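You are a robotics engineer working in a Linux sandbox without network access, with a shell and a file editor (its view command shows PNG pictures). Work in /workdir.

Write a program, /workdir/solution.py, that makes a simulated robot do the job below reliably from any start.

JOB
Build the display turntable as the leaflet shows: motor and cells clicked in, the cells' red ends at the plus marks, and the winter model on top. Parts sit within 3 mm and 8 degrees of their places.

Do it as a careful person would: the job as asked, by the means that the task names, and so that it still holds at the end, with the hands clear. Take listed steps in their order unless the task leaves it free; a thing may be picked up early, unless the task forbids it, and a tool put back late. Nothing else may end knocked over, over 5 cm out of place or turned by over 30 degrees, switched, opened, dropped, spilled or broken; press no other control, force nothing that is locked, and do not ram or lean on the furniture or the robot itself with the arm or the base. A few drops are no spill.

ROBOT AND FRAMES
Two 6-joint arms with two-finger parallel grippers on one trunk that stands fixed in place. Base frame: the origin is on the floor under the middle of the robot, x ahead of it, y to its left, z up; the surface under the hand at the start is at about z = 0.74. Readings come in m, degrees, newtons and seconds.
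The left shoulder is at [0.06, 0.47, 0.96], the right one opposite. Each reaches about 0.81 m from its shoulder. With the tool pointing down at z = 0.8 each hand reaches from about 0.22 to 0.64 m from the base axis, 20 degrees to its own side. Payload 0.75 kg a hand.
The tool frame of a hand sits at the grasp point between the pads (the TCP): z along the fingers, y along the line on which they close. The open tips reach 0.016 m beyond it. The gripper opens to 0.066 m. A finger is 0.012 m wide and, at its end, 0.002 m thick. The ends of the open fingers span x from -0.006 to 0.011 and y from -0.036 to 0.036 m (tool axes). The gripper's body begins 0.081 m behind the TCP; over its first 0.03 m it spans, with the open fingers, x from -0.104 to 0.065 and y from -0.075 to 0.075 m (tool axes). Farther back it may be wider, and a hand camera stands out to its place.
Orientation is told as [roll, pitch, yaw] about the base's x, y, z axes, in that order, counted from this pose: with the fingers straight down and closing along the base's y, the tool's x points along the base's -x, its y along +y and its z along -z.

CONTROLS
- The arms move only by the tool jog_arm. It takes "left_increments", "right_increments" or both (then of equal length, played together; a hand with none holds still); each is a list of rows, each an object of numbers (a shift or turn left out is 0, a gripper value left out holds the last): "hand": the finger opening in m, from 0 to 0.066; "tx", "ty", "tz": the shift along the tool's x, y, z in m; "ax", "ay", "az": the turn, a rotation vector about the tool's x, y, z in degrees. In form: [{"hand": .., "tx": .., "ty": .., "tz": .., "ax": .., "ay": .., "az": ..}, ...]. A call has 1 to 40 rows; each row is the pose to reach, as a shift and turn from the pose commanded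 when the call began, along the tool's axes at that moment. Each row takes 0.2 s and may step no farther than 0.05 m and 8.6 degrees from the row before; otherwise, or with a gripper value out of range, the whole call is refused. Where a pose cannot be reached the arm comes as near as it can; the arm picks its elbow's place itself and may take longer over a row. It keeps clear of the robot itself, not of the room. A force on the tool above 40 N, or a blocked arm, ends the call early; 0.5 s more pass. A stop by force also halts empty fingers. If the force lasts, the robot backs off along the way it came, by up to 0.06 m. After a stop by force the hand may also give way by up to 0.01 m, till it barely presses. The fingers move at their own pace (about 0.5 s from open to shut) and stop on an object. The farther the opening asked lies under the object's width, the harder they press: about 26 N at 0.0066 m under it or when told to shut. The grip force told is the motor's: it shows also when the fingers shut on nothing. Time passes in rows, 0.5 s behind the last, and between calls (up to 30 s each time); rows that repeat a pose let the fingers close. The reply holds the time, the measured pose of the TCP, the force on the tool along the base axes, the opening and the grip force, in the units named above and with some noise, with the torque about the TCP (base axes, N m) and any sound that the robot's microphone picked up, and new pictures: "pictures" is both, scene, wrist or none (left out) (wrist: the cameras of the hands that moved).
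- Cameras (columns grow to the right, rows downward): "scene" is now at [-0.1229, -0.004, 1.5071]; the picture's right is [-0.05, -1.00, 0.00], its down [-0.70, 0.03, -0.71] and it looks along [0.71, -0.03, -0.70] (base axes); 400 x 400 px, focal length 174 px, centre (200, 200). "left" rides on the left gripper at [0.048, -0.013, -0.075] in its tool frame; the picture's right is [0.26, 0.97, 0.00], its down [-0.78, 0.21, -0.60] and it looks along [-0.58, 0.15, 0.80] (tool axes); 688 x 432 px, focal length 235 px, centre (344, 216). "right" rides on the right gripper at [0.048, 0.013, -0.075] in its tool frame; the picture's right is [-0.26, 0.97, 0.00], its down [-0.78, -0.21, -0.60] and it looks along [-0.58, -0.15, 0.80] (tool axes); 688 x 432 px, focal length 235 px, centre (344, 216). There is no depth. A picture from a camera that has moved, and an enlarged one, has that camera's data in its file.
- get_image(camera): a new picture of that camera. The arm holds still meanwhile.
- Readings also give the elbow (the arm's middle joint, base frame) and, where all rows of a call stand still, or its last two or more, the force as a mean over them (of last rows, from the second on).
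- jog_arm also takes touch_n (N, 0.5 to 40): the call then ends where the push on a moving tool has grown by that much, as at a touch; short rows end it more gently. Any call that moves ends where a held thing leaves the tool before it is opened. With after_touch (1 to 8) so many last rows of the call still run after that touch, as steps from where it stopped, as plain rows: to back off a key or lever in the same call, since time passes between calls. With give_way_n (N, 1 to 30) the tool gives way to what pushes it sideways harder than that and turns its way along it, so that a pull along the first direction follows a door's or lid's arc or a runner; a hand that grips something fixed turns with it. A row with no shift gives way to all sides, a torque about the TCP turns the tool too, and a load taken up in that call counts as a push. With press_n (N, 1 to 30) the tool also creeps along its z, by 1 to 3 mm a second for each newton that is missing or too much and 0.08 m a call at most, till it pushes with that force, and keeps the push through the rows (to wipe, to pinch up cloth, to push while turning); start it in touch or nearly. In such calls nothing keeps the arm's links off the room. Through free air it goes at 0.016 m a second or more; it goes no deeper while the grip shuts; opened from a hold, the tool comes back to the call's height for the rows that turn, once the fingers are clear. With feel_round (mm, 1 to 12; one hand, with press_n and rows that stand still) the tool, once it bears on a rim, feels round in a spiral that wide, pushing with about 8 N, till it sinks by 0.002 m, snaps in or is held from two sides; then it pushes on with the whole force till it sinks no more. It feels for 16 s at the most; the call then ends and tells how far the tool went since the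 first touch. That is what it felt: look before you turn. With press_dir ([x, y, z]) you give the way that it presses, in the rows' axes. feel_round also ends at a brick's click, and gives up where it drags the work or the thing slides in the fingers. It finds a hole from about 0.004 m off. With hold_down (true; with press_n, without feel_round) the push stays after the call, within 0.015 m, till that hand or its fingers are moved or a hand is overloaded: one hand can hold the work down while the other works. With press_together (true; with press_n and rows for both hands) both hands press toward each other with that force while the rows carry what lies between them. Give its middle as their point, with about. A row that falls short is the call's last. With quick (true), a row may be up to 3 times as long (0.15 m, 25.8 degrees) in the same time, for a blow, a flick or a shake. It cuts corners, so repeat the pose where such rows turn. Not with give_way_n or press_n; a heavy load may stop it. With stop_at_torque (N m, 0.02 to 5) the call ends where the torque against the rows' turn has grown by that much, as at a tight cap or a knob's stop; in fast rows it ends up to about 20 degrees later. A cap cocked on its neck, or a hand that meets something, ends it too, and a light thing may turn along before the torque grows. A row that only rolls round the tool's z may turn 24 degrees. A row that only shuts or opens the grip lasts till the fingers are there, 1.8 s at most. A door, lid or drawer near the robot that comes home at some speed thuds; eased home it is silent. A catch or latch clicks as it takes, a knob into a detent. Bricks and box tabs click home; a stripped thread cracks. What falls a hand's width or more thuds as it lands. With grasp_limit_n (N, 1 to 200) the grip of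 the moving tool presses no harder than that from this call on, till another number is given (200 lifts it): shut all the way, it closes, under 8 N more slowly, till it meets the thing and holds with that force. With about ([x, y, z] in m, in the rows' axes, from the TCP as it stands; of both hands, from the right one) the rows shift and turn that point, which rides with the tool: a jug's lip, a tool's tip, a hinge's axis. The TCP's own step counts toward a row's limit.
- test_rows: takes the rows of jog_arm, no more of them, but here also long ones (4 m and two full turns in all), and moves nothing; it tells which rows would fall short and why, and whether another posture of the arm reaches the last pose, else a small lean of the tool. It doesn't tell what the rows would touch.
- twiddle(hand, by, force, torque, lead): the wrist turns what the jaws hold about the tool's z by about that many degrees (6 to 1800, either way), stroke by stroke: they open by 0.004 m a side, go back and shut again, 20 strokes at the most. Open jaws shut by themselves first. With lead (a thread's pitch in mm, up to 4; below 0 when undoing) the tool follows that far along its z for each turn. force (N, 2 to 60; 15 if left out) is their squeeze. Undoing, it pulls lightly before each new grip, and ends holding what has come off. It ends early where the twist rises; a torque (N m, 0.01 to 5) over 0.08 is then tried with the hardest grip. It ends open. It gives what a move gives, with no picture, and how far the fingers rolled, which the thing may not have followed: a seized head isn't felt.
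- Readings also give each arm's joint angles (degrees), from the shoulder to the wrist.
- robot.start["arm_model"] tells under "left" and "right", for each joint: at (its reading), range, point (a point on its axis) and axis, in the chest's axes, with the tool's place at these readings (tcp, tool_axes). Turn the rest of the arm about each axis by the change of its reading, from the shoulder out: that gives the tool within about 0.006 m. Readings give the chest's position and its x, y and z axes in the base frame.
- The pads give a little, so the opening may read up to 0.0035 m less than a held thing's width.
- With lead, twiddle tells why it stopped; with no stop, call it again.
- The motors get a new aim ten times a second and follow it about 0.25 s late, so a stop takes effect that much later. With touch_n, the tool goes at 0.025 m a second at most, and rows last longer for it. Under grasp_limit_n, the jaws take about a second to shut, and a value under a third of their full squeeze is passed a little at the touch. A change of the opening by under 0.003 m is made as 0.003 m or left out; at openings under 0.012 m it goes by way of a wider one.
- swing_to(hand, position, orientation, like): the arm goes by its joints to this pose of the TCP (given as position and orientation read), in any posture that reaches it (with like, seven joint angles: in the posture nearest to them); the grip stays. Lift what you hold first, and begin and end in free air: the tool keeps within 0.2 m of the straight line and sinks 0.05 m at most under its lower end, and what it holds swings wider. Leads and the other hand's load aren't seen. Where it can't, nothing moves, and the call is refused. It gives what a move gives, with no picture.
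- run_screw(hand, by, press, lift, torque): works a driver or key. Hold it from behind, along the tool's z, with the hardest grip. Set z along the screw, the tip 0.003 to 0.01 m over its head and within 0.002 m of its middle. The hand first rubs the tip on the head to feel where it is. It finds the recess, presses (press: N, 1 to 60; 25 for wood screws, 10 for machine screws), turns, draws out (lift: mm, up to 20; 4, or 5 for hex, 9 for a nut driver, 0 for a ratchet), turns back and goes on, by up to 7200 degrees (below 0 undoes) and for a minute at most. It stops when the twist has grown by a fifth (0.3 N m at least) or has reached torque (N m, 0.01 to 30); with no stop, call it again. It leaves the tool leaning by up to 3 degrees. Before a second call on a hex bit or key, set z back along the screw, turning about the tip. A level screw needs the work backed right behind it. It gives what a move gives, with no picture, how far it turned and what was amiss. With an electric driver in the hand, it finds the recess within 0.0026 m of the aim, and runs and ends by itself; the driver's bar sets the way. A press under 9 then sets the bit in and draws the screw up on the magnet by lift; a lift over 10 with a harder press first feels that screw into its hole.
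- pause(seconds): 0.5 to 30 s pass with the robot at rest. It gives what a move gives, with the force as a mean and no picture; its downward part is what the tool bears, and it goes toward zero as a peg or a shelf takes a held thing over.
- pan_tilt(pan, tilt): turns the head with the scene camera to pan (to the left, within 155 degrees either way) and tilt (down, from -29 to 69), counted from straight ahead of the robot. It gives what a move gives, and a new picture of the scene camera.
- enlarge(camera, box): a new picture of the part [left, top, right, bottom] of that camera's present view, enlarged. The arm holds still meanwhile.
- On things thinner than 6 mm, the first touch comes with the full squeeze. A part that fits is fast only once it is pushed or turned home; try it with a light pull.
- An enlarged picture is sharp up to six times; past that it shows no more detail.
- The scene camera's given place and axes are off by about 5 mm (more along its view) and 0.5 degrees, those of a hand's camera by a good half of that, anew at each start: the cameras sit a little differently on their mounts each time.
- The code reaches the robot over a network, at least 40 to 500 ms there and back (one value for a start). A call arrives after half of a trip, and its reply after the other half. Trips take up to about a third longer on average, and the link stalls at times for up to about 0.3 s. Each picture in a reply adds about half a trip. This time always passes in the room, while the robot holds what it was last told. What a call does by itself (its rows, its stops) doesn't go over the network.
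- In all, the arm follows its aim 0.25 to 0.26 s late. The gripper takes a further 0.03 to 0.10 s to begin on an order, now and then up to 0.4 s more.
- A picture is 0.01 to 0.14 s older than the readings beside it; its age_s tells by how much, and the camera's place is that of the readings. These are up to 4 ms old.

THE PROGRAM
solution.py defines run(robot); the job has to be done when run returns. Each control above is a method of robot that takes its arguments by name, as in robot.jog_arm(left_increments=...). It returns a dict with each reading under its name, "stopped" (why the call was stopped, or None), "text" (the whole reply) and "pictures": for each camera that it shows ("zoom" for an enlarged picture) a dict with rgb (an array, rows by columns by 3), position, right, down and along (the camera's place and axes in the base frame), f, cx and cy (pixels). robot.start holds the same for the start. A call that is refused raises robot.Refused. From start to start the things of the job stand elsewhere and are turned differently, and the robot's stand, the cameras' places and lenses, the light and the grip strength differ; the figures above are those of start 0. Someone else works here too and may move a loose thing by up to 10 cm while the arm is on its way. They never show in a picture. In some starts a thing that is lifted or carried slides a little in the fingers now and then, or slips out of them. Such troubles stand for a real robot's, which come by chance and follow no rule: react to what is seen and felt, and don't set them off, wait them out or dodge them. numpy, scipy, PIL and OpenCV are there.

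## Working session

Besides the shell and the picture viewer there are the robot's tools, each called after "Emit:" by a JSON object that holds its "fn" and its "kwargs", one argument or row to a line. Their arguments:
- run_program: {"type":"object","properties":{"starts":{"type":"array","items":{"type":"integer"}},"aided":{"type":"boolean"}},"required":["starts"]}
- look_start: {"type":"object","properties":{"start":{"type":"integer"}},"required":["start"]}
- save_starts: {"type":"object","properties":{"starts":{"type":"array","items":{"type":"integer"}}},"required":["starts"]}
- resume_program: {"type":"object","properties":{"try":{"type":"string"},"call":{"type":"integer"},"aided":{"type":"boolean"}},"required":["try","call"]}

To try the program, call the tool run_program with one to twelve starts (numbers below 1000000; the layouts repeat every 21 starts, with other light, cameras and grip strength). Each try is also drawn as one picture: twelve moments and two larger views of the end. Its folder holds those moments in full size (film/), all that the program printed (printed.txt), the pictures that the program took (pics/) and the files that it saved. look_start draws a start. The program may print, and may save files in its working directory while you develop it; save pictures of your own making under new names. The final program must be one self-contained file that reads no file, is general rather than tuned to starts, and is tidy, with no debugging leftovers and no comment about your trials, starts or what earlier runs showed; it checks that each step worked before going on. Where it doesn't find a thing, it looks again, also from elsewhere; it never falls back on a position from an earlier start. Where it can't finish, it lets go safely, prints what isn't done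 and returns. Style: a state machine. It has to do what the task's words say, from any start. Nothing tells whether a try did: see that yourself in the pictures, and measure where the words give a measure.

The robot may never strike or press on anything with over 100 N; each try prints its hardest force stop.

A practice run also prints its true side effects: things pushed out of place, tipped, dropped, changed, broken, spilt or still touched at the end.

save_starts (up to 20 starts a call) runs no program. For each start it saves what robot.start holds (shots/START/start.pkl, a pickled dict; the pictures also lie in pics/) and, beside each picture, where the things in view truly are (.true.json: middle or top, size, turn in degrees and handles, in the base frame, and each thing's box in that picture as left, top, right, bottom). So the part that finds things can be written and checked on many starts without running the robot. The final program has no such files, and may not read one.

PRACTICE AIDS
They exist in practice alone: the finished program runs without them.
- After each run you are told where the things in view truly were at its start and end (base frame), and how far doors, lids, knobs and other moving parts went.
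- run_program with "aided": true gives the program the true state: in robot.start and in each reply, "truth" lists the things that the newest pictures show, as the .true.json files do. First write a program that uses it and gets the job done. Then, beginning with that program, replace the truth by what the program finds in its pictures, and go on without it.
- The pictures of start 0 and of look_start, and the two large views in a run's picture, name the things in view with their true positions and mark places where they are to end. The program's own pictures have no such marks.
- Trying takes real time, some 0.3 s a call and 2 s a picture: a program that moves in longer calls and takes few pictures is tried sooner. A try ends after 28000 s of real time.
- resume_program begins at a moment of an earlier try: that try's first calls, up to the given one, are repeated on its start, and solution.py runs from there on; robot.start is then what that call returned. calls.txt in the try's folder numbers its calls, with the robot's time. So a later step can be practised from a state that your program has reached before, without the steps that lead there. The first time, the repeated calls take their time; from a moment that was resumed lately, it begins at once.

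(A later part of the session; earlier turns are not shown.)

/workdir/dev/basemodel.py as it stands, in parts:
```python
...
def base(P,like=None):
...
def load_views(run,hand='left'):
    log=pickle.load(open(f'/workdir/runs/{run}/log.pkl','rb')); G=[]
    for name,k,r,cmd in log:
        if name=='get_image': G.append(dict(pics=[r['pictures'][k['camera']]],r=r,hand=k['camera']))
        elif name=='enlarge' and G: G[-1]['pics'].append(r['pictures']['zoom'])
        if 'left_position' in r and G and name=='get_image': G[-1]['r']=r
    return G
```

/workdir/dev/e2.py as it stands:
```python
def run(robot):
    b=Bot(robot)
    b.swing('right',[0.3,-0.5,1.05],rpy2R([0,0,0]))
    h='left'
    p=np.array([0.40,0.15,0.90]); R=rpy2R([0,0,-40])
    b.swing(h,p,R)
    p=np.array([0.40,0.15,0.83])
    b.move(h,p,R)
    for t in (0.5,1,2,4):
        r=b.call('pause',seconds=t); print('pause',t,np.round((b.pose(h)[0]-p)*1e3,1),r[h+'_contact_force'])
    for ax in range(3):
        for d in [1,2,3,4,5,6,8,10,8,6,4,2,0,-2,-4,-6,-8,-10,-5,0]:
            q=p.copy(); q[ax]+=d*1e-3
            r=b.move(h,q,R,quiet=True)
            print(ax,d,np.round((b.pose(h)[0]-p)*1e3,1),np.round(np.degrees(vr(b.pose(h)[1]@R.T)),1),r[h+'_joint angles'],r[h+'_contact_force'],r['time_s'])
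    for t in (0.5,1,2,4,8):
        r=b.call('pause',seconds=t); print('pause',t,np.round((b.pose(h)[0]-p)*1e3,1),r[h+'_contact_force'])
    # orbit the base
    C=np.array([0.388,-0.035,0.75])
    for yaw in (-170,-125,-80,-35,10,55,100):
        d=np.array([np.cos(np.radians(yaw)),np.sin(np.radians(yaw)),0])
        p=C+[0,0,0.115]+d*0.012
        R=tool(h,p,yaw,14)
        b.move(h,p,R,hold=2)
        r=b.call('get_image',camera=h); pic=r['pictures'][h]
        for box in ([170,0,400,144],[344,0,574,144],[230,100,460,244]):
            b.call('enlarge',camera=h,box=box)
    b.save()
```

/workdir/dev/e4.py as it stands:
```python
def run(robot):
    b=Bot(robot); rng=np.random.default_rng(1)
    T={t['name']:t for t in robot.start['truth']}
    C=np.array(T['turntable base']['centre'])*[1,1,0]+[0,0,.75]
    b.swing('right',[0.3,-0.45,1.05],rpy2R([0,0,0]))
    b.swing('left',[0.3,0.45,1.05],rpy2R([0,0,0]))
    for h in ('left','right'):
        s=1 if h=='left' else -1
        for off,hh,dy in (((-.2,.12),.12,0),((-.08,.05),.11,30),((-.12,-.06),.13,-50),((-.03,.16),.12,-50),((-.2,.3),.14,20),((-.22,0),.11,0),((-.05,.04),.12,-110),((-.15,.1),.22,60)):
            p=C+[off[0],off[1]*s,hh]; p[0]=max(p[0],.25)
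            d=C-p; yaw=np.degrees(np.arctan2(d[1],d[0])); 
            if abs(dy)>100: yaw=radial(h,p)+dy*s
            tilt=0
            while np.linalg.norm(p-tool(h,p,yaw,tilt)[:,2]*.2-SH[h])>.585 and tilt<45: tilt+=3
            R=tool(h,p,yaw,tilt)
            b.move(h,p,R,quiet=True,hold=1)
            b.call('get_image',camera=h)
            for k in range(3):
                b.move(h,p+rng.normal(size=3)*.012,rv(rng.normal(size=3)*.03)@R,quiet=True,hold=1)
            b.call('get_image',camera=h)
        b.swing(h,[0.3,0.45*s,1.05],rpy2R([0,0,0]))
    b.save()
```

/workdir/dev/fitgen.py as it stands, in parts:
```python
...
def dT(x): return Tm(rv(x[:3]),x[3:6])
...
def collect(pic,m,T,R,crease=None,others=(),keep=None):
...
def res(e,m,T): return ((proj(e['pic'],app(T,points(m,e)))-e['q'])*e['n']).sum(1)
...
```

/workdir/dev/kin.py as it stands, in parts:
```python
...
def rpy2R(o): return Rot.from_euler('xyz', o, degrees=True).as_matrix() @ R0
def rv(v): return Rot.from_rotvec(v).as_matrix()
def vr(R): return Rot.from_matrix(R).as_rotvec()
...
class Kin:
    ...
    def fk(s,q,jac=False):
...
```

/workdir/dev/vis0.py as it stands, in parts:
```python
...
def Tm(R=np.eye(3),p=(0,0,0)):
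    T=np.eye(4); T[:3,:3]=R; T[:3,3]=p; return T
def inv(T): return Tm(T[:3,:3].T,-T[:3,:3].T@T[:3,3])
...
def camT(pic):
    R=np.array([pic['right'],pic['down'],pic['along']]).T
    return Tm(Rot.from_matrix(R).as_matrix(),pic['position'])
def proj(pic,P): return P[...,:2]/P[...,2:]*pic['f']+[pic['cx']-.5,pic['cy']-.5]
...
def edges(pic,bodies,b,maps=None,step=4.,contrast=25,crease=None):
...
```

View /tmp/m.png

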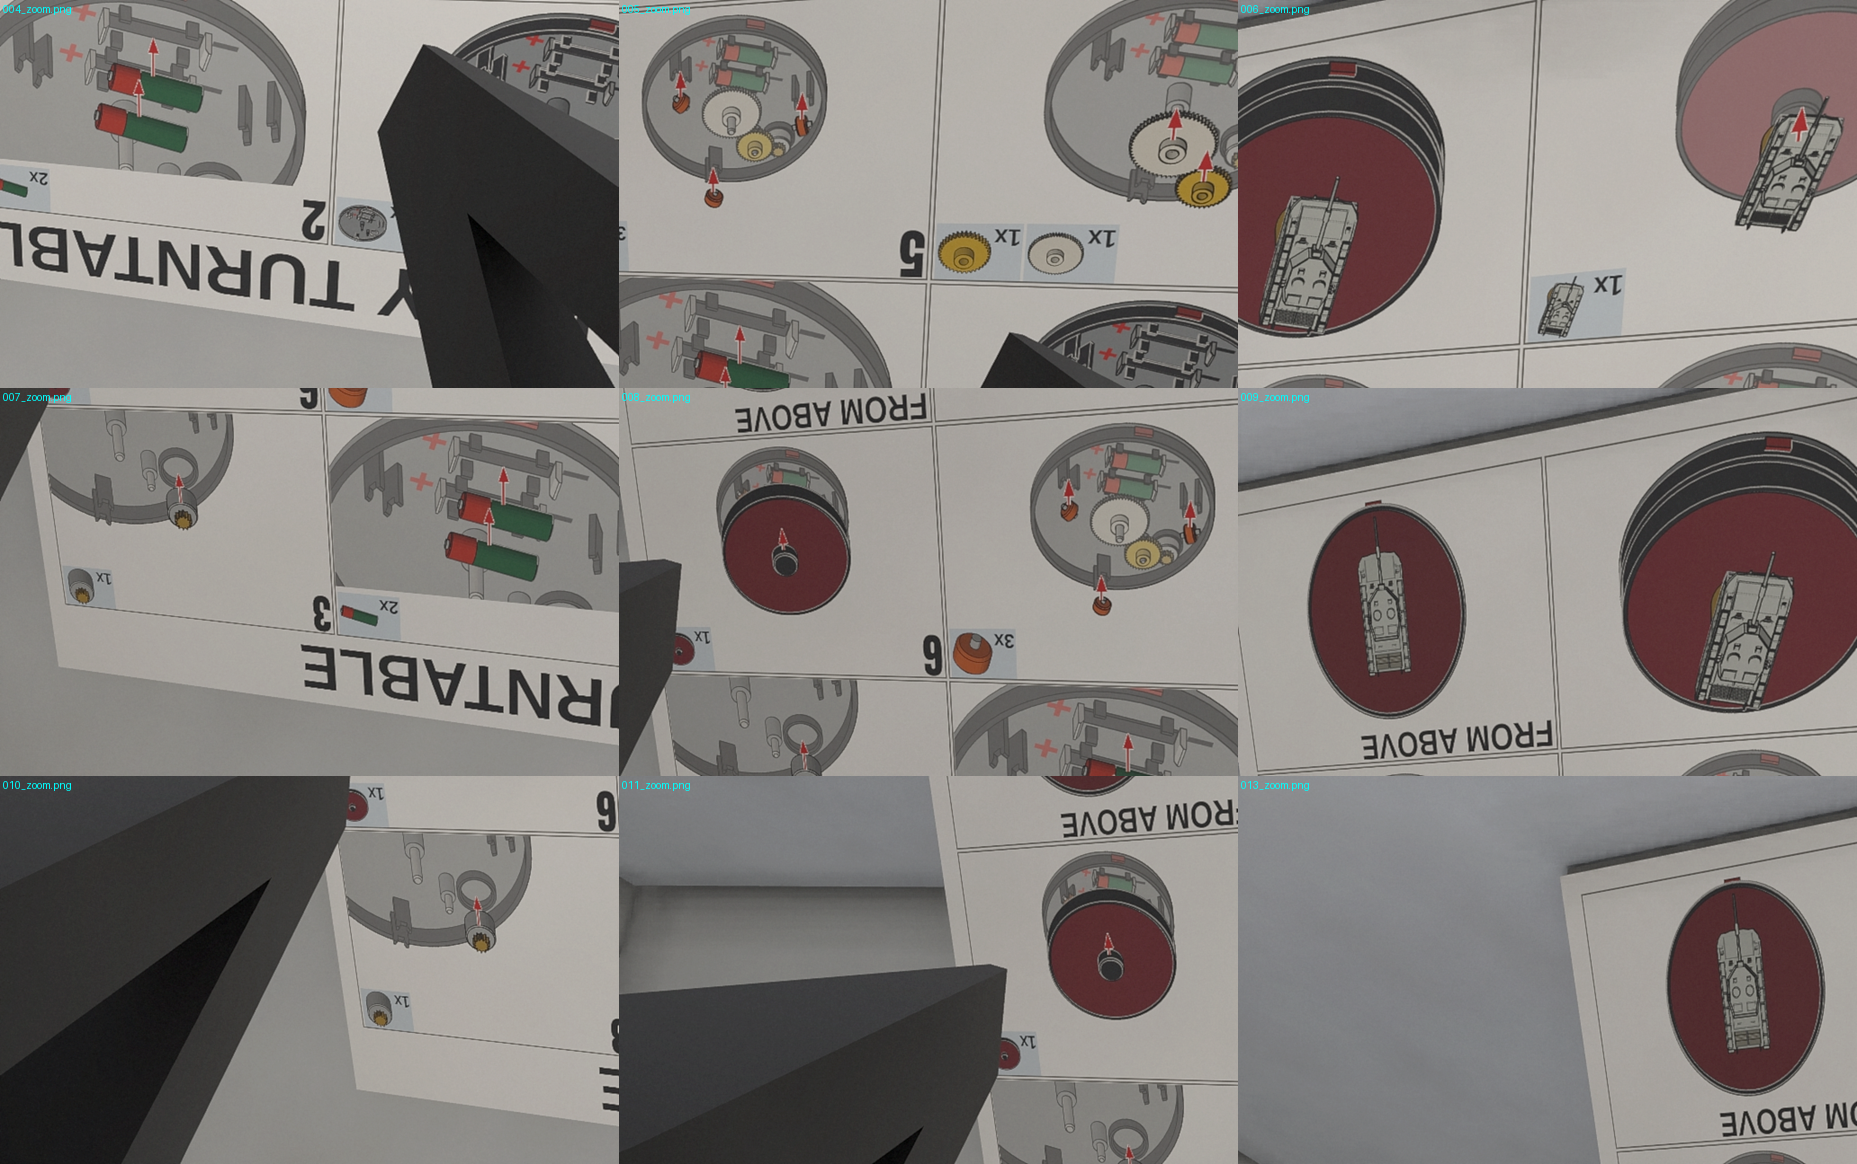

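```bash
cd /workdir; cat dev/fitbase.py; python3 -c "
import pickle,numpy as np
P=pickle.load(open('/tmp/bfit.pkl','rb'));print(type(P)); print(P[0] if isinstance(P,(list,tuple)) else P)
m=pickle.load(open('/tmp/mounts.pkl','rb'));print(list(m)[:5])
"; cp /tmp/bfit.pkl /tmp/mounts.pkl dev/
```

```text
import sys,time; sys.path.insert(0,'/workdir/dev')
from basemodel import *
np.set_printoptions(suppress=True,linewidth=200,precision=2)
G=load_views('006_start19')[:12]
mx=np.max([g['pics'][0]['rgb'].mean(2) for g in G],0)
fm=cv2.dilate(cv2.morphologyEx((mx<55).astype(np.uint8),cv2.MORPH_OPEN,np.ones((3,3))),np.ones((7,7)))
def free(pic,uv):
    p0=G[0]['pics'][0]; q=(uv+.5-[pic['cx'],pic['cy']])/pic['f']*p0['f']+[p0['cx'],p0['cy']]
    q=np.clip(q.astype(int),0,[687,431]); return fm[q[:,1],q[:,0]]==0
def collect(pic,m,T,R,crease=None):
    e=edges(pic,[(m,T)],0,step=3,crease=crease)
    ok=free(pic,e['uv']); e={k:v[ok] for k,v in e.items()}
    if len(e['uv'])<5: return None
    if 'img' not in pic: pic['img']=prep(pic)
    if crease:
        weak=np.linalg.norm(e['dc'],axis=1)<25
        e['dc'][weak]=1
    d,g=measure(pic['img'],e['uv'],e['n'],e['dc'],R)
    if crease:
        d2,g2=measure(pic['img'],e['uv'],e['n'],-e['dc'],R); sw=weak&(g2>g); d[sw]=d2[sw]; g[sw]=g2[sw]
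    e['q']=e['uv']+d[:,None]*e['n']; e['w']=np.clip((g-3)/15,0,1); e['pic']=pic
    return e
def res(e,m,T): return ((proj(e['pic'],app(T,points(m,e)))-e['q'])*e['n']).sum(1)
def dT(x): return Tm(rv(x[:3]),x[3:6])
def posefit(pics,m,T,Rs):
    for R in Rs:
        es=[e for e in (collect(p,m,T,R) for p in pics) if e]
        w0=np.concatenate([e['w'] for e in es])
        for it in range(4):
            f=lambda x:np.concatenate([res(e,m,T@dT(x)) for e in es])
            r=f(np.zeros(6)); J=np.array([(f(np.eye(6)[i]*1e-5)-r)/1e-5 for i in range(6)]).T
            w=w0/(1+(r/(R*.25))**2)
            T=T@dT(-np.linalg.solve(J.T@(J*w[:,None]),J.T@(w*r)))
    return T,np.median(np.abs(r))
if __name__=='__main__':
    import os
    P=dict(P0); TB=Tm(Rz(156),(.449,.013,.74))@Tm(p=(0,.001,0))
    if os.path.exists('/tmp/bfit.pkl'):
        P1,Ts=pickle.load(open('/tmp/bfit.pkl','rb')); P.update(P1)
        for a in sys.argv[2:]: k,v=a.split('='); P[k]=float(v)
    else:
        m=base(P); Ts=[]
        for g in G:
            T,s=posefit(g['pics'][:1],m,inv(camT(g['pics'][0]))@TB,[16,12,8,6,4,3]); Ts.append(T); print(s)
    fixed={'ro','ew1'}
    keys=[k for k in P if k not in fixed]
    for R in eval(sys.argv[1]):
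        m=base(P); dV=[]
        for k in keys:
            Q=dict(P); Q[k]+=.01; dV.append((base(Q,m).V-m.V)/.01)
        dV=np.array(dV)
        ES=[[e for e in (collect(p,m,T,R if j else max(2,R/3),crease=.85 if (R<=4 and j) else None) for j,p in enumerate(g['pics'])) if e] for g,T in zip(G,Ts)]
        x=np.zeros(len(keys)); V0=m.V.copy()
        for it in range(5):
            n=len(keys)+6*len(G); A=np.zeros((n,n)); b=np.zeros(n); allr=[]
            for vi,(es,T) in enumerate(zip(ES,Ts)):
                for e in es:
                    X=points(m,e); Pc=app(T,X); f=e['pic']['f']; r=res(e,m,T)
                    gc=np.c_[e['n'][:,0],e['n'][:,1],-(e['n']*Pc[:,:2]).sum(1)/Pc[:,2]]*f/Pc[:,2:]; gm=gc@T[:3,:3]
                    Jp=((dV[:,e['v0']]*(1-e['t'])[None,:,None]+dV[:,e['v1']]*e['t'][None,:,None])*gm[None]).sum(2).T
                    J=np.c_[Jp,np.cross(X,gm),gm]; w=e['w']/(1+(r/(R*.2))**2); idx=np.r_[np.arange(len(keys)),len(keys)+6*vi+np.arange(6)]
                    A[np.ix_(idx,idx)]+=J.T@(J*w[:,None]); b[idx]+=J.T@(w*r); allr.append(r[e['w']>.5])
            A[np.arange(len(keys)),np.arange(len(keys))]+=30
            dx=-np.linalg.solve(A,b); x+=dx[:len(keys)]; m.V=V0+np.tensordot(x,dV,1)
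            Ts=[T@dT(dx[len(keys)+6*i:][:6]) for i,T in enumerate(Ts)]
        for k,v in zip(keys,x): P[k]+=v
        print(R,'median',np.median(np.abs(np.concatenate(allr))))
    sd=np.sqrt(np.diag(np.linalg.inv(A)))
    print({k:round(float(P[k]),2) for k in P})
    pickle.dump((P,Ts),open('/tmp/bfit.pkl','wb'))
    for g,T in zip(G,Ts):
        C=camT(g['pics'][0]); Ct=TB@inv(T); print('true-read cam: mm',(Ct[:3,3]-C[:3,3])*1e3,'deg',np.degrees(vr(Ct[:3,:3]@C[:3,:3].T)))
    m=base(P)
    save('/tmp/m.png',[overlay(G[i]['pics'][j],[(m,Ts[i])],sc=1.3) for i,j in ((1,1),(3,2),(5,2),(10,2),(7,1),(2,2))])
<class 'tuple'>
{'floor': np.float64(0.01784678233548199), 'ro': 92.0, 'ri': np.float64(87.95930351309917), 'rh': np.float64(13.834902298292574), 'sr': np.float64(8.002757829012257), 'sh': np.float64(17.984527702451363), 'shaft': np.float64(3.987403273491119), 'stop': np.float64(50.42825358992718), 'sch': np.float64(5.866537485955063), 'schh': np.float64(3.686934483423727), 'px': np.float64(-33.257961518291374), 'py': np.float64(33.20379877681971), 'pr': np.float64(6.026678262437565), 'ph': np.float64(17.94430591577589), 'pshaft': np.float64(2.998057147213604), 'ptop': np.float64(33.00877173579201), 'pch': np.float64(1.0858942670166356), 'pchh': np.float64(2.231616555039364), 'mx': np.float64(-57.23237357002963), 'my': np.float64(33.225784341579), 'mro': np.float64(15.476017480921866), 'mri': np.float64(12.31544590907721), 'mh': np.float64(6.880130965807327), 'mch': np.float64(1.3814286422772937), 'fr': np.float64(72.05033338425662), 'fgap': np.float64(5.668700705503738), 'ft': np.float64(3.2711132801329255), 'fw': np.float64(6.4398565482875085), 'ftop': np.float64(30.831895316311424), 'fslot': np.float64(2.903686478221265), 'fbot': np.float64(24.334503589633318), 'fch':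 np.float64(1.7146648341826205), 'fchh': np.float64(2.457368324324812), 'y1': np.float64(-29.99526843854777), 'y2': np.float64(-60.035933791584576), 'bl': np.float64(25.19905481317187), 'bw': np.float64(4.049414993382591), 'bh': np.float64(1.2309811696673227), 'cx': np.float64(18.03255434745658), 'cl': np.float64(2.910243106456637), 'cy0': np.float64(7.647752703584708), 'cy1': np.float64(10.553511002988081), 'ch': np.float64(10.721600105371875), 'cch': np.float64(1.4358537419893331), 'cchh': np.float64(2.024791109770802), 'ex0': np.float64(25.746146651544464), 'et': np.float64(0.8745628181072297), 'ew': np.float64(5.773827642610637), 'eh': np.float64(10.986025001114662), 'ex1': np.float64(27.78784992038794), 'eh1': np.float64(14.341607939367968), 'ew1': 6.0, 'plx': np.float64(37.99619236160247), 'pll': np.float64(6.471034907339472), 'plw': np.float64(1.5770993278696446), 'mix': np.float64(-38.050857625145085), 'mil': np.float64(6.47108577218714), 'miw': np.float64(1.5643157706106083), 'sww': np.float64(8.798651805500038), 'swy': np.float64(94.44177185042098), 'swz0': np.float64(2.2233706478241855), 'swz1': np.float64(9.460551247275406)}
[(0, 'left'), (1, 'left'), (2, 'left'), (3, 'left'), (4, 'left')]
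```

```bash
cd /workdir; cat > dev/an7.py <<'EOF'
import sys,time; sys.path.insert(0,'/workdir/dev')
from fitfinger import *
from kin import Kin,rpy2R,J
P,_=pickle.load(open('/workdir/dev/bfit.pkl','rb')); P.update(sch=1.2,schh=2.5,stop=50); mb=base(P)
mounts=pickle.load(open('/workdir/dev/mounts.pkl','rb'))
def coarse(pic,m,T,fm,rad=40):
    g=cv2.GaussianBlur(np.log(pic['rgb'].mean(2)+10).astype(np.float32),(0,0),1.5)
    gx=cv2.Sobel(g,cv2.CV_32F,1,0)/8; gy=cv2.Sobel(g,cv2.CV_32F,0,1)/8
    mag=np.hypot(gx,gy)+.03; gx=gx/mag*(1-fm); gy=gy/mag*(1-fm)
    best=(-1,T); c=T[:3,3]/np.linalg.norm(T[:3,3])
    for a in (-6,-3,0,3,6):
      for s in (.95,1,1.05):
        T1=Tm(rv(c*np.radians(a)))@T; T1[:3,3]*=s
        e=edges(pic,[(m,T1)],0,step=4); sg=np.sign(e['dc'].sum(1))
        o=np.arange(-rad,rad+1,2); X=np.clip(np.round(e['uv'][:,0,None,None]+o[None,None,:]).astype(int),0,687); Y=np.clip(np.round(e['uv'][:,1,None,None]+o[None,:,None]).astype(int),0,431)
        S=((gx[Y,X]*e['n'][:,0,None,None]+gy[Y,X]*e['n'][:,1,None,None])*sg[:,None,None]).mean(0)
        i,j=np.unravel_index(S.argmax(),S.shape)
        if S[i,j]>best[0]:
            u=proj(pic,T1[:3,3])+[o[j],o[i]]; d=np.r_[(u+.5-[pic['cx'],pic['cy']])/pic['f'],1]; d/=np.linalg.norm(d)
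            best=(S[i,j],Tm(rv(np.cross(c,d)))@T1)
    return best
def posefit(pic,m,T,Rs,fm):
    kp=lambda pic,e,m: fm[np.round(e['uv'][:,1]).astype(int),np.round(e['uv'][:,0]).astype(int)]==0
    for R in Rs:
        e=collect(pic,m,T,R,keep=kp)
        if e is None: return T,9,0
        for it in range(4):
            f=lambda x:res(e,m,T@dT(x))
            r=f(np.zeros(6)); Jm=np.array([(f(np.eye(6)[i]*1e-5)-r)/1e-5 for i in range(6)]).T
            w=e['w']/(1+(r/(R*.25))**2)
            T=T@dT(-np.linalg.solve(Jm.T@(Jm*w[:,None])+np.diag([1e2]*3+[1e3]*3),Jm.T@(w*r)))
    return T,np.median(np.abs(r)),len(r)
out=[]; ims=[]
for s in (4,7,12,6):
    log=pickle.load(open(f'/workdir/runs/007_start{s}/log.pkl','rb')); st=pickle.load(open(f'/workdir/shots/{s}/start.pkl','rb'))
    tr=[t for t in json.load(open(f'/workdir/shots/{s}/pics/000_scene.true.json'))['things'] if t['name']=='turntable base'][0]
    TB=Tm(Rz(tr['yaw']),tr['centre'][:2]+[.746])@Tm(p=(0,.001,0))
    for h in ('left','right'):
        V=[]
        for name,k,r,cmd in log:
            if 'left_position' in r: last=r
            if name=='get_image' and k['camera']==h: V.append((r['pictures'][h],last))
        mx=np.max([v[0]['rgb'].mean(2) for v in V],0)
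        fm=cv2.dilate(cv2.morphologyEx((mx<60).astype(np.uint8),cv2.MORPH_OPEN,np.ones((3,3))),np.ones((7,7)))
        for pic,rd in V:
            sc,T=coarse(pic,mb,inv(camT(pic))@TB,fm); T,med,n=posefit(pic,mb,T,[6,4,3,2,2],fm)
            C=camT(pic); Ct=TB@inv(T)
            print(s,h,'%.2f %.2f %d'%(sc,med,n),'mm',(Ct[:3,3]-C[:3,3])*1e3,'deg',np.degrees(vr(Ct[:3,:3]@C[:3,:3].T)),np.array(rd[h+'_joint angles'])[J].round(0))
            out.append(dict(s=s,h=h,T=T,TB=TB,C=C,q=np.radians(rd[h+'_joint angles'])[J],med=med,n=n,rd={k:v for k,v in rd.items() if k not in('pictures','truth')},model=st['arm_model'][h]))
pickle.dump(out,open('/workdir/dev/an7.pkl','wb'))
EOF
time python3 dev/an7.py
```

```text
4 left 0.71 0.42 512 mm [-1.26  1.05  2.14] deg [1.87 0.11 0.19] [ 60.  21. 100.   0.  60.  30.]
4 left 0.72 0.40 512 mm [-1.04  1.27  1.67] deg [ 1.79 -0.03  0.19] [ 62.  22. 100.  -0.  60.  30.]
4 left 0.59 0.38 754 mm [-1.95 -1.26  0.87] deg [1.95 0.21 0.84] [53. 46. 59. -0. 76. 21.]
4 left 0.55 0.35 821 mm [-2.75 -1.98  0.12] deg [ 2.09 -0.09  1.13] [52. 57. 39. -1. 88. 22.]
4 left 0.70 0.42 685 mm [ 0.11 -1.99 -0.12] deg [1.2  0.42 0.79] [62. 52. 47.  0. 69. 88.]
4 left 0.66 0.41 700 mm [ 0.02 -2.2  -0.13] deg [1.25 0.58 0.67] [60. 49. 52.  3. 66. 86.]
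4 left 0.73 0.36 625 mm [-1.72  1.45  1.61] deg [2.16 0.08 0.66] [ 41.  36.  76.   0.  70. -38.]
4 left 0.74 0.37 639 mm [-1.78  1.76  1.54] deg [2.15 0.03 0.49] [ 40.  37.  78.   1.  69. -41.]
4 left 0.71 0.39 340 mm [0.32 3.57 4.61] deg [2.13 0.43 0.14] [ 42.  -4. 130.   0.  55. -15.]
4 left 0.68 0.41 353 mm [1.7  4.9  4.95] deg [ 2.17  0.56 -0.15] [ 39.  -3. 131.   0.  54. -17.]
4 left 0.71 0.38 533 mm [-1.37 -0.83  1.07] deg [ 1.52 -0.07  0.57] [69. 40. 70.  0. 72. 68.]
4 left 0.72 0.39 510 mm [-1.23  0.02  1.17] deg [ 1.46 -0.12  0.49] [69. 38. 71. -2. 72. 67.]
4 left 0.60 0.39 978 mm [1.84 4.56 0.12] deg [ 1.57 -0.4   0.86] [  51.   52.   45.    0.   84. -110.]
4 left 0.49 0.37 1179 mm [ -1.69   8.74 -10.01] deg [2.96 0.69 1.14] [  50.   69.   17.    1.   98. -112.]
4 left 0.65 0.35 455 mm [ 2.09 -1.75  5.5 ] deg [2.35 0.55 0.84] [57. 22. 80. -1. 79. 24.]
4 left 0.66 0.38 476 mm [ 1.19 -1.58  4.31] deg [2.19 0.31 0.93] [59. 24. 78. -2. 80. 25.]
4 right 0.76 0.20 499 mm [-2.61 -1.6   0.66] deg [ 1.07  2.51 -1.79] [ 58.  17. 108.   0.  57.  27.]
4 right 0.75 0.21 494 mm [-2.61 -1.12  0.64] deg [ 0.98  2.43 -1.93] [ 59.  19. 109.   1.  54.  28.]
4 right 0.61 0.21 752 mm [-1.04 -3.14  0.54] deg [ 1.48  2.63 -1.23] [51. 40. 70.  0. 72. 19.]
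4 right 0.68 0.19 787 mm [-1.11 -3.03  0.7 ] deg [ 1.37  2.72 -1.28] [54. 41. 68. -0. 74. 19.]
4 right 0.69 0.21 705 mm [2.   0.08 1.76] deg [ 1.25  2.64 -0.61] [61. 51. 46.  0. 78. 87.]
4 right 0.52 0.20 680 mm [2.01 0.68 1.65] deg [ 1.35  2.61 -0.88] [58. 49. 52.  0. 78. 84.]
4 right 0.70 0.19 561 mm [-1.53 -6.68 -2.61] deg [ 1.76  2.31 -1.42] [ 38.  33.  82.   0.  67. -41.]
4 right 0.63 0.20 525 mm [-1.21 -6.74 -2.57] deg [ 1.76  2.28 -1.36] [ 37.  32.  82.  -1.  67. -40.]
4 right 0.71 0.21 308 mm [-4.97 -2.75 -0.48] deg [ 1.51  2.11 -1.84] [ 37.  -7. 135.  -0.  54. -20.]
4 right 0.74 0.22 281 mm [-6.05 -1.72 -0.21] deg [ 1.54  2.16 -1.89] [ 37. -12. 138.  -0.  54. -16.]
4 right 0.68 0.18 562 mm [-0.04  0.83  1.6 ] deg [ 0.83  2.72 -1.45] [68. 33. 81.  0. 67. 67.]
4 right 0.73 0.18 531 mm [0.01 1.1  1.79] deg [ 0.72  2.7  -1.53] [70. 35. 81. -0. 66. 70.]
4 right 0.65 0.14 993 mm [ 6.32 -6.54 -4.46] deg [ 1.24  2.6  -0.91] [  49.   45.   58.    0.   78. -110.]
4 right 0.57 0.14 1031 mm [ 6.21 -6.99 -4.54] deg [ 1.37  2.58 -0.99] [  48.   45.   61.    1.   78. -110.]
4 right 0.72 0.23 473 mm [-1.6  -2.72  1.09] deg [ 1.36  2.82 -0.94] [54. 19. 84.  0. 79. 20.]
4 right 0.74 0.25 490 mm [-1.35 -2.61  1.49] deg [ 1.39  2.85 -0.99] [54. 19. 86.  1. 77. 21.]
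7 left 0.67 0.29 495 mm [-6.82 -9.39 -1.64] deg [ 0.35 -3.16  1.18] [66. 28. 88. -0. 65. 22.]
7 left 0.70 0.27 541 mm [-6.98 -9.75 -1.65] deg [ 0.31 -3.17  1.21] [67. 29. 88.  0. 65. 23.]
7 left 0.55 0.27 610 mm [ -7.47 -10.03  -2.88] deg [ 0.45 -3.44  1.89] [65. 46. 59.  0. 77. 32.]
7 left 0.49 0.29 681 mm [ -7.61 -10.52  -3.15] deg [ 0.64 -3.69  2.51] [63. 57. 39. -0. 89. 32.]
7 left 0.77 0.27 619 mm [ -6.54 -10.16  -0.23] deg [-0.43 -2.41  2.22] [72. 54. 44.  0. 67. 98.]
7 left 0.75 0.27 643 mm [ -6.55 -10.16  -0.45] deg [-0.23 -2.33  2.07] [70. 51. 50.  2. 63. 96.]
7 left 0.61 0.27 579 mm [-7.54 -7.86 -0.5 ] deg [ 1.13 -3.41  1.39] [ 53.  32.  83.  -0.  67. -26.]
7 left 0.60 0.27 552 mm [-7.48 -7.46 -0.25] deg [ 1.28 -3.31  1.3 ] [ 52.  32.  86.   2.  65. -29.]
7 left 0.73 0.28 333 mm [-3.45 -6.4   1.31] deg [ 1.1  -2.93  0.4 ] [ 52.   2. 124.   0.  56. -16.]
7 left 0.73 0.28 323 mm [-3.65 -6.09  0.32] deg [ 1.16 -2.87  0.42] [ 49.   2. 124.   1.  55. -18.]
7 left 0.59 0.28 548 mm [ -6.38 -11.66  -2.67] deg [ 0.07 -3.36  2.43] [71. 54. 43.  0. 84. 70.]
7 left 0.58 0.26 533 mm [ -6.58 -12.07  -3.01] deg [ 0.04 -3.48  2.39] [71. 53. 46. -2. 84. 69.]
7 left 0.63 0.19 924 mm [-6.56 -5.71  2.89] deg [ 0.58 -3.84  2.41] [  62.   52.   47.   -0.   83. -110.]
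7 left 0.59 0.75 1059 mm [-14.27  -9.14   9.23] deg [ 3.15 -6.18  3.83] [  60.   70.   14.    3.   99. -113.]
7 left 0.67 0.30 422 mm [ -5.66 -10.08  -1.43] deg [ 0.42 -3.3   2.17] [67. 27. 73.  0. 82. 28.]
7 left 0.67 0.31 423 mm [ -5.78 -10.19  -1.73] deg [ 0.35 -3.43  2.18] [68. 30. 68. -1. 85. 29.]
7 right 0.76 0.23 555 mm [ 2.81 -4.99 -0.5 ] deg [ 0.68  2.12 -1.27] [ 55.   7. 121.   0.  53.  12.]
7 right 0.77 0.23 579 mm [ 3.25 -5.07 -0.03] deg [ 0.56  2.04 -1.32] [ 57.  10. 122.   2.  49.  12.]
7 right 0.64 0.20 680 mm [ 3.78 -4.9   0.  ] deg [ 0.78  2.19 -1.08] [ 56.  22. 101.   0.  58.  23.]
7 right 0.68 0.20 693 mm [ 3.71 -5.18 -0.13] deg [ 0.64  2.22 -1.11] [ 59.  23. 101.  -0.  60.  25.]
7 right 0.59 0.21 560 mm [ 4.86 -6.52  0.79] deg [ 0.23  2.52 -0.66] [67. 33. 77.  0. 70. 93.]
7 right 0.51 0.19 566 mm [ 5.   -6.44  0.64] deg [ 0.3   2.49 -0.77] [64. 32. 81.  0. 72. 90.]
7 right 0.78 0.23 641 mm [ 1.99 -3.84 -2.83] deg [ 1.33  1.95 -1.15] [ 40.  14. 112.  -0.  56. -39.]
7 right 0.72 0.22 586 mm [ 1.55 -3.74 -2.78] deg [ 1.39  1.89 -1.2 ] [ 39.  13. 113.  -1.  55. -38.]
7 right 0.79 0.23 366 mm [ 2.31 -3.35 -2.71] deg [ 1.59  1.62 -1.12] [ 27. -16. 142.  -0.  54. -40.]
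7 right 0.82 0.25 336 mm [ 2.13 -2.11 -2.75] deg [ 1.66  1.66 -1.1 ] [ 26. -21. 146.   0.  55. -38.]
7 right 0.60 0.21 589 mm [ 4.49 -6.24  0.83] deg [ 0.35  2.28 -1.01] [64. 25. 96. -0. 60. 64.]
7 right 0.63 0.21 592 mm [ 4.72 -5.99  1.25] deg [ 0.19  2.33 -1.06] [67. 26. 96. -0. 59. 67.]
7 right 0.50 0.15 1000 mm [ 1.45 -6.77 -4.17] deg [ 0.93  2.51 -0.9 ] [  54.   25.   94.   -0.   62. -110.]
7 right 0.51 0.15 1045 mm [ 1.43 -6.46 -4.02] deg [ 1.05  2.49 -0.96] [  52.   24.   96.    1.   62. -111.]
7 right 0.76 0.25 465 mm [ 4.48 -4.21  0.72] deg [ 0.63  2.62 -0.54] [ 57.   2. 106.   0.  72.  19.]
7 right 0.77 0.25 479 mm [ 3.72 -4.56  0.49] deg [ 0.67  2.54 -0.69] [ 58.   4. 108.   1.  70.  20.]
12 left 0.66 0.28 555 mm [-3.74 -6.47 -3.61] deg [ 0.37 -1.68  3.87] [ 63.  20. 101.  -0.  60.  22.]
12 left 0.72 0.30 603 mm [-3.86 -6.42 -4.14] deg [ 0.34 -1.75  3.89] [ 64.  21. 101.  -0.  60.  22.]
12 left 0.56 0.30 735 mm [-2.63 -6.59 -4.6 ] deg [ 0.38 -1.66  4.02] [61. 37. 75.  0. 70. 29.]
12 left 0.49 0.29 857 mm [-2.77 -6.82 -5.06] deg [ 0.52 -2.03  4.05] [60. 45. 62. -1. 78. 29.]
12 left 0.63 0.34 541 mm [ 2.35 -6.23 -4.57] deg [ 0.36 -1.21  4.28] [70. 52. 44.  0. 80. 96.]
12 left 0.57 0.32 593 mm [ 2.16 -6.17 -4.85] deg [ 0.54 -1.19  4.27] [68. 49. 50.  2. 76. 93.]
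12 left 0.64 0.30 663 mm [-5.78 -3.79 -2.52] deg [ 0.45 -1.54  3.88] [ 48.  26.  93.   0.  63. -31.]
12 left 0.64 0.32 664 mm [-6.2  -3.51 -1.98] deg [ 0.61 -1.44  3.92] [ 47.  27.  95.   2.  61. -34.]
12 left 0.70 0.31 382 mm [-4.61 -3.41 -2.2 ] deg [ 0.44 -1.53  3.58] [ 46.  -5. 132.   0.  54. -20.]
12 left 0.68 0.31 371 mm [-4.8  -3.19 -1.55] deg [ 0.55 -1.53  3.6 ] [ 42.  -4. 132.   1.  53. -23.]
12 left 0.57 0.33 594 mm [ 0.   -7.77 -4.78] deg [ 0.48 -1.65  4.15] [69. 42. 66.  0. 73. 68.]
12 left 0.59 0.30 591 mm [-0.08 -7.2  -4.57] deg [ 0.32 -1.71  4.09] [69. 41. 68. -2. 73. 67.]
12 left 0.63 0.25 939 mm [-3.51  2.75 -2.74] deg [ 0.29 -1.11  4.13] [  59.   41.   66.   -0.   74. -110.]
12 left 0.66 0.25 1172 mm [-3.4   2.79 -2.58] deg [ 0.69 -1.24  4.22] [  57.   52.   51.    3.   81. -114.]
12 left 0.65 0.30 460 mm [-2.19 -8.09 -2.65] deg [ 0.57 -1.54  4.1 ] [64. 19. 84.  0. 78. 27.]
12 left 0.65 0.32 499 mm [-1.46 -7.54 -2.93] deg [ 0.5  -1.66  3.95] [65. 22. 81. -1. 81. 29.]
12 right 0.63 0.28 547 mm [  7.96 -13.63   3.92] deg [-1.79  4.   -1.86] [ 59.  14. 111.   0.  56.  17.]
12 right 0.69 0.30 605 mm [  8.28 -13.87   4.05] deg [-1.92  3.9  -1.9 ] [ 61.  16. 113.   2.  52.  18.]
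12 right 0.50 0.28 613 mm [  8.06 -14.27   3.94] deg [-1.65  4.19 -1.6 ] [58. 29. 90.  0. 63. 26.]
12 right 0.59 0.30 700 mm [  8.81 -14.4    4.59] deg [-1.84  4.14 -1.56] [61. 31. 88. -0. 65. 27.]
12 right 0.56 0.30 635 mm [  6.31 -13.5    2.99] deg [-1.97  4.37 -0.72] [68. 44. 57.  0. 80. 94.]
12 right 0.43 0.29 668 mm [  5.81 -12.32   3.52] deg [-1.82  4.45 -1.07] [65. 43. 62.  1. 80. 92.]
12 right 0.70 0.31 607 mm [ 10.   -12.72   1.28] deg [-0.64  4.18 -1.76] [ 44.  21. 102.   0.  59. -35.]
12 right 0.69 0.31 602 mm [  9.14 -12.56   1.63] deg [-0.66  4.18 -1.85] [ 44.  19. 103.  -1.  59. -34.]
12 right 0.68 0.31 337 mm [  6.75 -10.61   3.89] deg [-0.5   4.26 -2.05] [ 38. -11. 138.  -0.  54. -28.]
12 right 0.67 0.34 309 mm [  7.1  -11.23   4.65] deg [-0.53  4.28 -1.84] [ 38. -16. 142.  -0.  54. -25.]
12 right 0.55 0.31 605 mm [  7.   -14.06   3.7 ] deg [-2.08  4.16 -1.4 ] [67. 32. 83.  0. 65. 66.]
12 right 0.59 0.31 660 mm [  7.07 -13.85   3.59] deg [-2.26  4.   -1.51] [69. 34. 83. -0. 64. 69.]
12 right 0.58 0.23 1045 mm [13.06 -7.95 -3.77] deg [-1.19  4.11 -1.31] [  56.   33.   80.   -0.   68. -110.]
12 right 0.56 0.24 1069 mm [12.88 -8.04 -3.8 ] deg [-0.97  4.16 -1.37] [  55.   33.   83.    1.   67. -110.]
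12 right 0.74 0.31 437 mm [ 10.07 -14.11   6.72] deg [-2.    4.65 -0.92] [61. 10. 96.  0. 75. 24.]
12 right 0.75 0.32 440 mm [  9.34 -13.02   6.81] deg [-2.12  4.57 -1.04] [62. 11. 98.  1. 73. 26.]
6 left 0.76 0.21 548 mm [-0.27 -2.71 -4.49] deg [ 1.24 -0.29 -0.6 ] [59. 26. 92.  0. 63. 28.]
6 left 0.72 0.21 521 mm [-0.37 -2.64 -4.93] deg [ 1.24 -0.33 -0.67] [60. 26. 92. -0. 63. 29.]
6 left 0.64 0.18 746 mm [-0.37 -2.95 -4.49] deg [ 1.26 -0.11 -0.36] [52. 51. 49.  0. 78. 20.]
6 left 0.57 0.20 808 mm [-1.44 -1.46 -5.27] deg [ 1.21 -0.18 -0.16] [52. 70. 12. -1. 98. 21.]
6 left 0.73 0.20 726 mm [ 2.9  -2.37 -6.5 ] deg [ 1.5  -0.67 -0.35] [62. 50. 52. -0. 55. 88.]
6 left 0.74 0.18 787 mm [ 2.5  -2.46 -6.31] deg [ 1.47 -0.67 -0.41] [60. 48. 56.  3. 53. 84.]
6 left 0.77 0.17 645 mm [-2.85 -1.31 -2.99] deg [ 1.08  0.27 -0.5 ] [ 41.  42.  67.   0.  73. -38.]
6 left 0.78 0.20 632 mm [-3.1  -1.22 -2.78] deg [ 1.09  0.34 -0.48] [ 40.  41.  69.   2.  72. -41.]
6 left 0.69 0.19 328 mm [-2.21 -1.52 -1.22] deg [ 1.14  0.3  -0.82] [ 41.   2. 125.   1.  54. -16.]
6 left 0.73 0.19 346 mm [-2.29 -1.73 -1.47] deg [ 1.1   0.31 -0.76] [ 39.   2. 125.   1.  54. -17.]
6 left 0.77 0.20 543 mm [ 1.74 -2.99 -6.99] deg [ 1.35 -0.71 -0.48] [68. 45. 61.  0. 75. 68.]
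6 left 0.76 0.20 514 mm [ 1.7  -3.03 -7.06] deg [ 1.33 -0.7  -0.48] [68. 44. 62. -1. 76. 66.]
6 left 0.68 0.15 820 mm [-1.6   2.31 -4.84] deg [ 1.63  0.1  -0.39] [  51.   50.   49.    0.   72. -109.]
6 left 0.60 0.16 1056 mm [-1.72  3.37 -4.72] deg [ 1.65  0.15 -0.33] [  50.   67.   21.    2.   87. -112.]
6 left 0.71 0.22 489 mm [-0.22 -4.02 -3.2 ] deg [ 1.37 -0.07 -0.38] [56. 28. 71. -0. 82. 23.]
6 left 0.76 0.23 509 mm [-0.31 -4.37 -3.95] deg [ 1.33 -0.17 -0.35] [58. 30. 67. -2. 85. 24.]
6 right 0.74 0.23 442 mm [-7.09 -0.78 -0.2 ] deg [ 3.86 -0.62  1.61] [ 53.  16. 107.  -0.  58.  22.]
6 right 0.75 0.23 468 mm [-7.23 -0.37 -0.05] deg [ 3.89 -0.59  1.39] [ 54.  19. 109.   1.  54.  23.]
6 right 0.59 0.21 754 mm [-6.95 -0.34 -0.46] deg [ 3.85 -0.88  1.75] [47. 41. 68.  0. 72. 15.]
6 right 0.60 0.19 697 mm [-7.32 -0.2  -0.66] deg [ 3.99 -0.66  1.82] [50. 41. 68. -0. 74. 16.]
6 right 0.76 0.21 697 mm [-12.25  -1.89   5.02] deg [ 4.06 -0.41  2.13] [58. 50. 46.  0. 79. 84.]
6 right 0.59 0.20 681 mm [-11.38  -0.88   4.07] deg [ 4.   -0.55  2.  ] [54. 50. 51.  0. 79. 81.]
6 right 0.71 0.20 585 mm [-3.58  0.9  -2.3 ] deg [ 3.38 -1.63  1.69] [ 34.  34.  80.   0.  68. -45.]
6 right 0.68 0.20 547 mm [-3.51  0.52 -2.58] deg [ 3.34 -1.69  1.79] [ 33.  33.  80.  -1.  68. -44.]
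6 right 0.74 0.23 291 mm [-3.09 -1.65 -0.14] deg [ 2.96 -1.75  1.52] [ 31.  -5. 132.  -0.  54. -26.]
6 right 0.72 0.22 268 mm [-3.45 -1.47  0.07] deg [ 2.82 -1.94  1.48] [ 30.  -9. 135.   0.  54. -24.]
6 right 0.78 0.21 523 mm [-10.75  -0.03   2.75] deg [4.12 0.03 1.58] [64. 32. 82.  0. 66. 63.]
6 right 0.78 0.20 483 mm [-11.32   0.14   2.8 ] deg [4.09 0.14 1.59] [66. 34. 83.  0. 64. 66.]
6 right 0.61 0.16 957 mm [-7.22  5.1   0.13] deg [ 3.54 -0.88  2.  ] [  46.   46.   56.    0.   79. -110.]
6 right 0.52 0.16 985 mm [-6.69  5.21 -0.15] deg [ 3.63 -0.96  1.84] [  44.   46.   60.    1.   78. -110.]
6 right 0.70 0.24 451 mm [-6.19 -0.23  0.71] deg [ 3.91 -0.52  1.99] [50. 19. 84.  0. 79. 16.]
6 right 0.73 0.25 473 mm [-6.55 -0.61  0.37] deg [ 3.91 -0.61  1.88] [50. 20. 86.  1. 76. 17.]
real	1m39.330s
user	1m36.413s
sys	0m0.951s
```

```bash
cd /workdir; cat > dev/an7b.py <<'EOF'
import sys; sys.path.insert(0,'/workdir/dev')
from vis0 import *
from kin import Kin,rpy2R,J
from scipy.optimize import least_squares
np.set_printoptions(suppress=True,linewidth=200,precision=2)
out=pickle.load(open('/workdir/dev/an7.pkl','rb')); mounts=pickle.load(open('/workdir/dev/mounts.pkl','rb'))
def dT(x): return Tm(rv(x[:3]),x[3:6])
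mode=sys.argv[1]
for s in (4,7,12,6):
  for h in ('left','right'):
    D=[o for o in out if o['s']==s and o['h']==h and o['med']<.5 and np.degrees(o['q'][1])<66]
    K=Kin(D[0]['model'],np.array([0,0,.96]))
    def tau(q):
        p,R,Jm=K.fk(q,True); w=p-.15*R[:,2]
        return (Jm[:3].T@[0,0,-1.])*.7+.3*((Jm[:3]+np.cross(Jm[3:].T,w-p).T).T@[0,0,-1.])
    def pred(x,o):
        q=o['q']; Tt=Tm(rpy2R(o['rd'][h+'_orientation']),o['rd'][h+'_position']); X=inv(Tt)@o['C']
        dq=x[:6].copy()
        if 'c' in mode: t=tau(q); dq[1]+=x[15]*(t[1]-tau(D[0]['q'])[1]); dq[2]+=x[16]*(t[2]-tau(D[0]['q'])[2])
        p0,R0=K.fk(q); p1,R1=K.fk(q+dq)
        Tn=Tm(R1,p1)@inv(Tm(R0,p0))@Tt
        return Tn@X@dT(x[6:12])
    def f(x):
        r=[]
        for o in D:
            TB=o['TB']@dT([0,0,x[12],x[13],x[14],0])
            C=pred(x,o); E=inv(C)@TB; 
            r+=list((E[:3,3]-o['T'][:3,3])/.0003)+list(vr(E[:3,:3]@o['T'][:3,:3].T)/.002)
        return np.r_[r,x[:6]/.04,x[6:9]/.005,x[9:12]/.003,x[12]/.005,x[13:15]/.0004,x[15:]/.2]
    sol=least_squares(f,np.zeros(17),loss='soft_l1'); x=sol.x; r=f(x)[:6*len(D)].reshape(-1,6)
    print(s,h,'dq',np.degrees(x[:6]),'mount',np.degrees(x[6:9]),x[9:12]*1e3,'c',x[15:],'rms mm',(r[:,:3].std(0)*.3),'deg',np.degrees(r[:,3:].std(0)*.002))
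    if len(sys.argv)>2: print(np.c_[r[:,:3]*.3,np.degrees(r[:,3:]*.002)])
print(mounts[(4,'left')])
EOF
python3 dev/an7b.py n; python3 dev/an7b.py c
```

```text
4 left dq [ 0.3   0.55 -0.15 -1.34  0.69  1.77] mount [0.64 0.16 0.1 ] [-1.78  1.34 -5.76] c [0. 0.] rms mm [0.5  0.59 0.75] deg [0.3  0.13 0.12]
4 right dq [-1.11  0.07  0.09  2.73  0.39 -0.91] mount [0.2  0.24 0.15] [-0.26 -3.54 -2.13] c [0. 0.] rms mm [0.3  0.36 0.3 ] deg [0.14 0.05 0.03]
7 left dq [ 1.55  0.41 -0.25 -3.47 -1.26  3.44] mount [0.22 0.1  0.04] [-0.62  0.99 -2.68] c [0. 0.] rms mm [0.17 0.16 0.21] deg [0.08 0.11 0.12]
7 right dq [-1.25 -0.25  0.39  2.55  0.63 -0.64] mount [-0.08  0.05  0.03] [ 0.1  -0.12  2.16] c [0. 0.] rms mm [0.29 0.28 0.32] deg [0.13 0.07 0.05]
12 left dq [ 0.47  0.41  0.34 -1.34 -1.01  4.82] mount [-0.32  0.12  0.07] [-1.92  0.82 -1.83] c [0. 0.] rms mm [0.22 0.26 0.38] deg [0.12 0.1  0.1 ]
12 right dq [-2.07  0.34 -0.58  2.9   3.69 -0.65] mount [ 0.2  -0.12 -0.06] [-5.4 -2.  -1.1] c [0. 0.] rms mm [0.3  0.3  0.35] deg [0.17 0.06 0.06]
6 left dq [-0.02  0.39  0.12 -0.76  0.55 -0.32] mount [-0.16 -0.02  0.02] [-4.01 -0.3   0.55] c [0. 0.] rms mm [0.29 0.36 0.37] deg [0.17 0.1  0.06]
6 right dq [-0.23  0.06 -0.25  1.79 -3.14 -2.51] mount [0.12 0.24 0.14] [-2.06  1.24 -0.12] c [0. 0.] rms mm [0.38 0.38 0.39] deg [0.15 0.09 0.06]
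[[ 0.26 -0.77 -0.58  0.05]
 [ 0.97  0.2   0.16 -0.02]
 [-0.01 -0.6   0.8  -0.08]
 [ 0.    0.    0.    1.  ]]
4 left dq [ 0.29  0.58 -0.22 -1.32  0.8   1.76] mount [0.62 0.16 0.11] [-1.72  1.43 -5.61] c [ 0.01 -0.06] rms mm [0.54 0.54 0.57] deg [0.31 0.15 0.12]
4 right dq [-1.11  0.39  0.05  2.78  0.2  -0.96] mount [0.13 0.23 0.15] [-0.19 -2.63 -3.69] c [-0.01  0.  ] rms mm [0.36 0.22 0.3 ] deg [0.11 0.06 0.04]
7 left dq [ 1.53  0.5  -0.3  -3.45 -1.3   3.41] mount [0.21 0.11 0.05] [-0.65  1.2  -3.11] c [-0.  0.] rms mm [0.18 0.12 0.23] deg [0.07 0.11 0.13]
7 right dq [-1.26 -0.06  0.37  2.6   0.51 -0.66] mount [-0.14  0.03  0.01] [0.21 0.27 1.4 ] c [-0.01  0.  ] rms mm [0.3  0.24 0.33] deg [0.11 0.07 0.05]
12 left dq [ 0.47  0.32  0.33 -1.35 -0.92  4.83] mount [-0.31  0.12  0.07] [-1.91  0.45 -1.28] c [ 0.   -0.01] rms mm [0.23 0.27 0.36] deg [0.12 0.1  0.1 ]
12 right dq [-2.12  0.9  -0.87  2.97  3.51 -0.78] mount [ 0.1  -0.15 -0.09] [-5.32 -0.71 -2.96] c [-0.02  0.01] rms mm [0.37 0.18 0.35] deg [0.14 0.07 0.05]
6 left dq [ 0.    0.51  0.01 -0.77  0.57 -0.33] mount [-0.18 -0.03  0.01] [-3.98  0.04  0.15] c [ 0.   -0.02] rms mm [0.24 0.45 0.34] deg [0.16 0.09 0.06]
6 right dq [-0.26  0.4  -0.36  1.82 -3.29 -2.56] mount [0.07 0.23 0.13] [-2.01  2.25 -1.62] c [-0.01 -0.  ] rms mm [0.38 0.25 0.38] deg [0.13 0.09 0.07]
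[[ 0.26 -0.77 -0.58  0.05]
 [ 0.97  0.2   0.16 -0.02]
 [-0.01 -0.6   0.8  -0.08]
 [ 0.    0.    0.    1.  ]]
```

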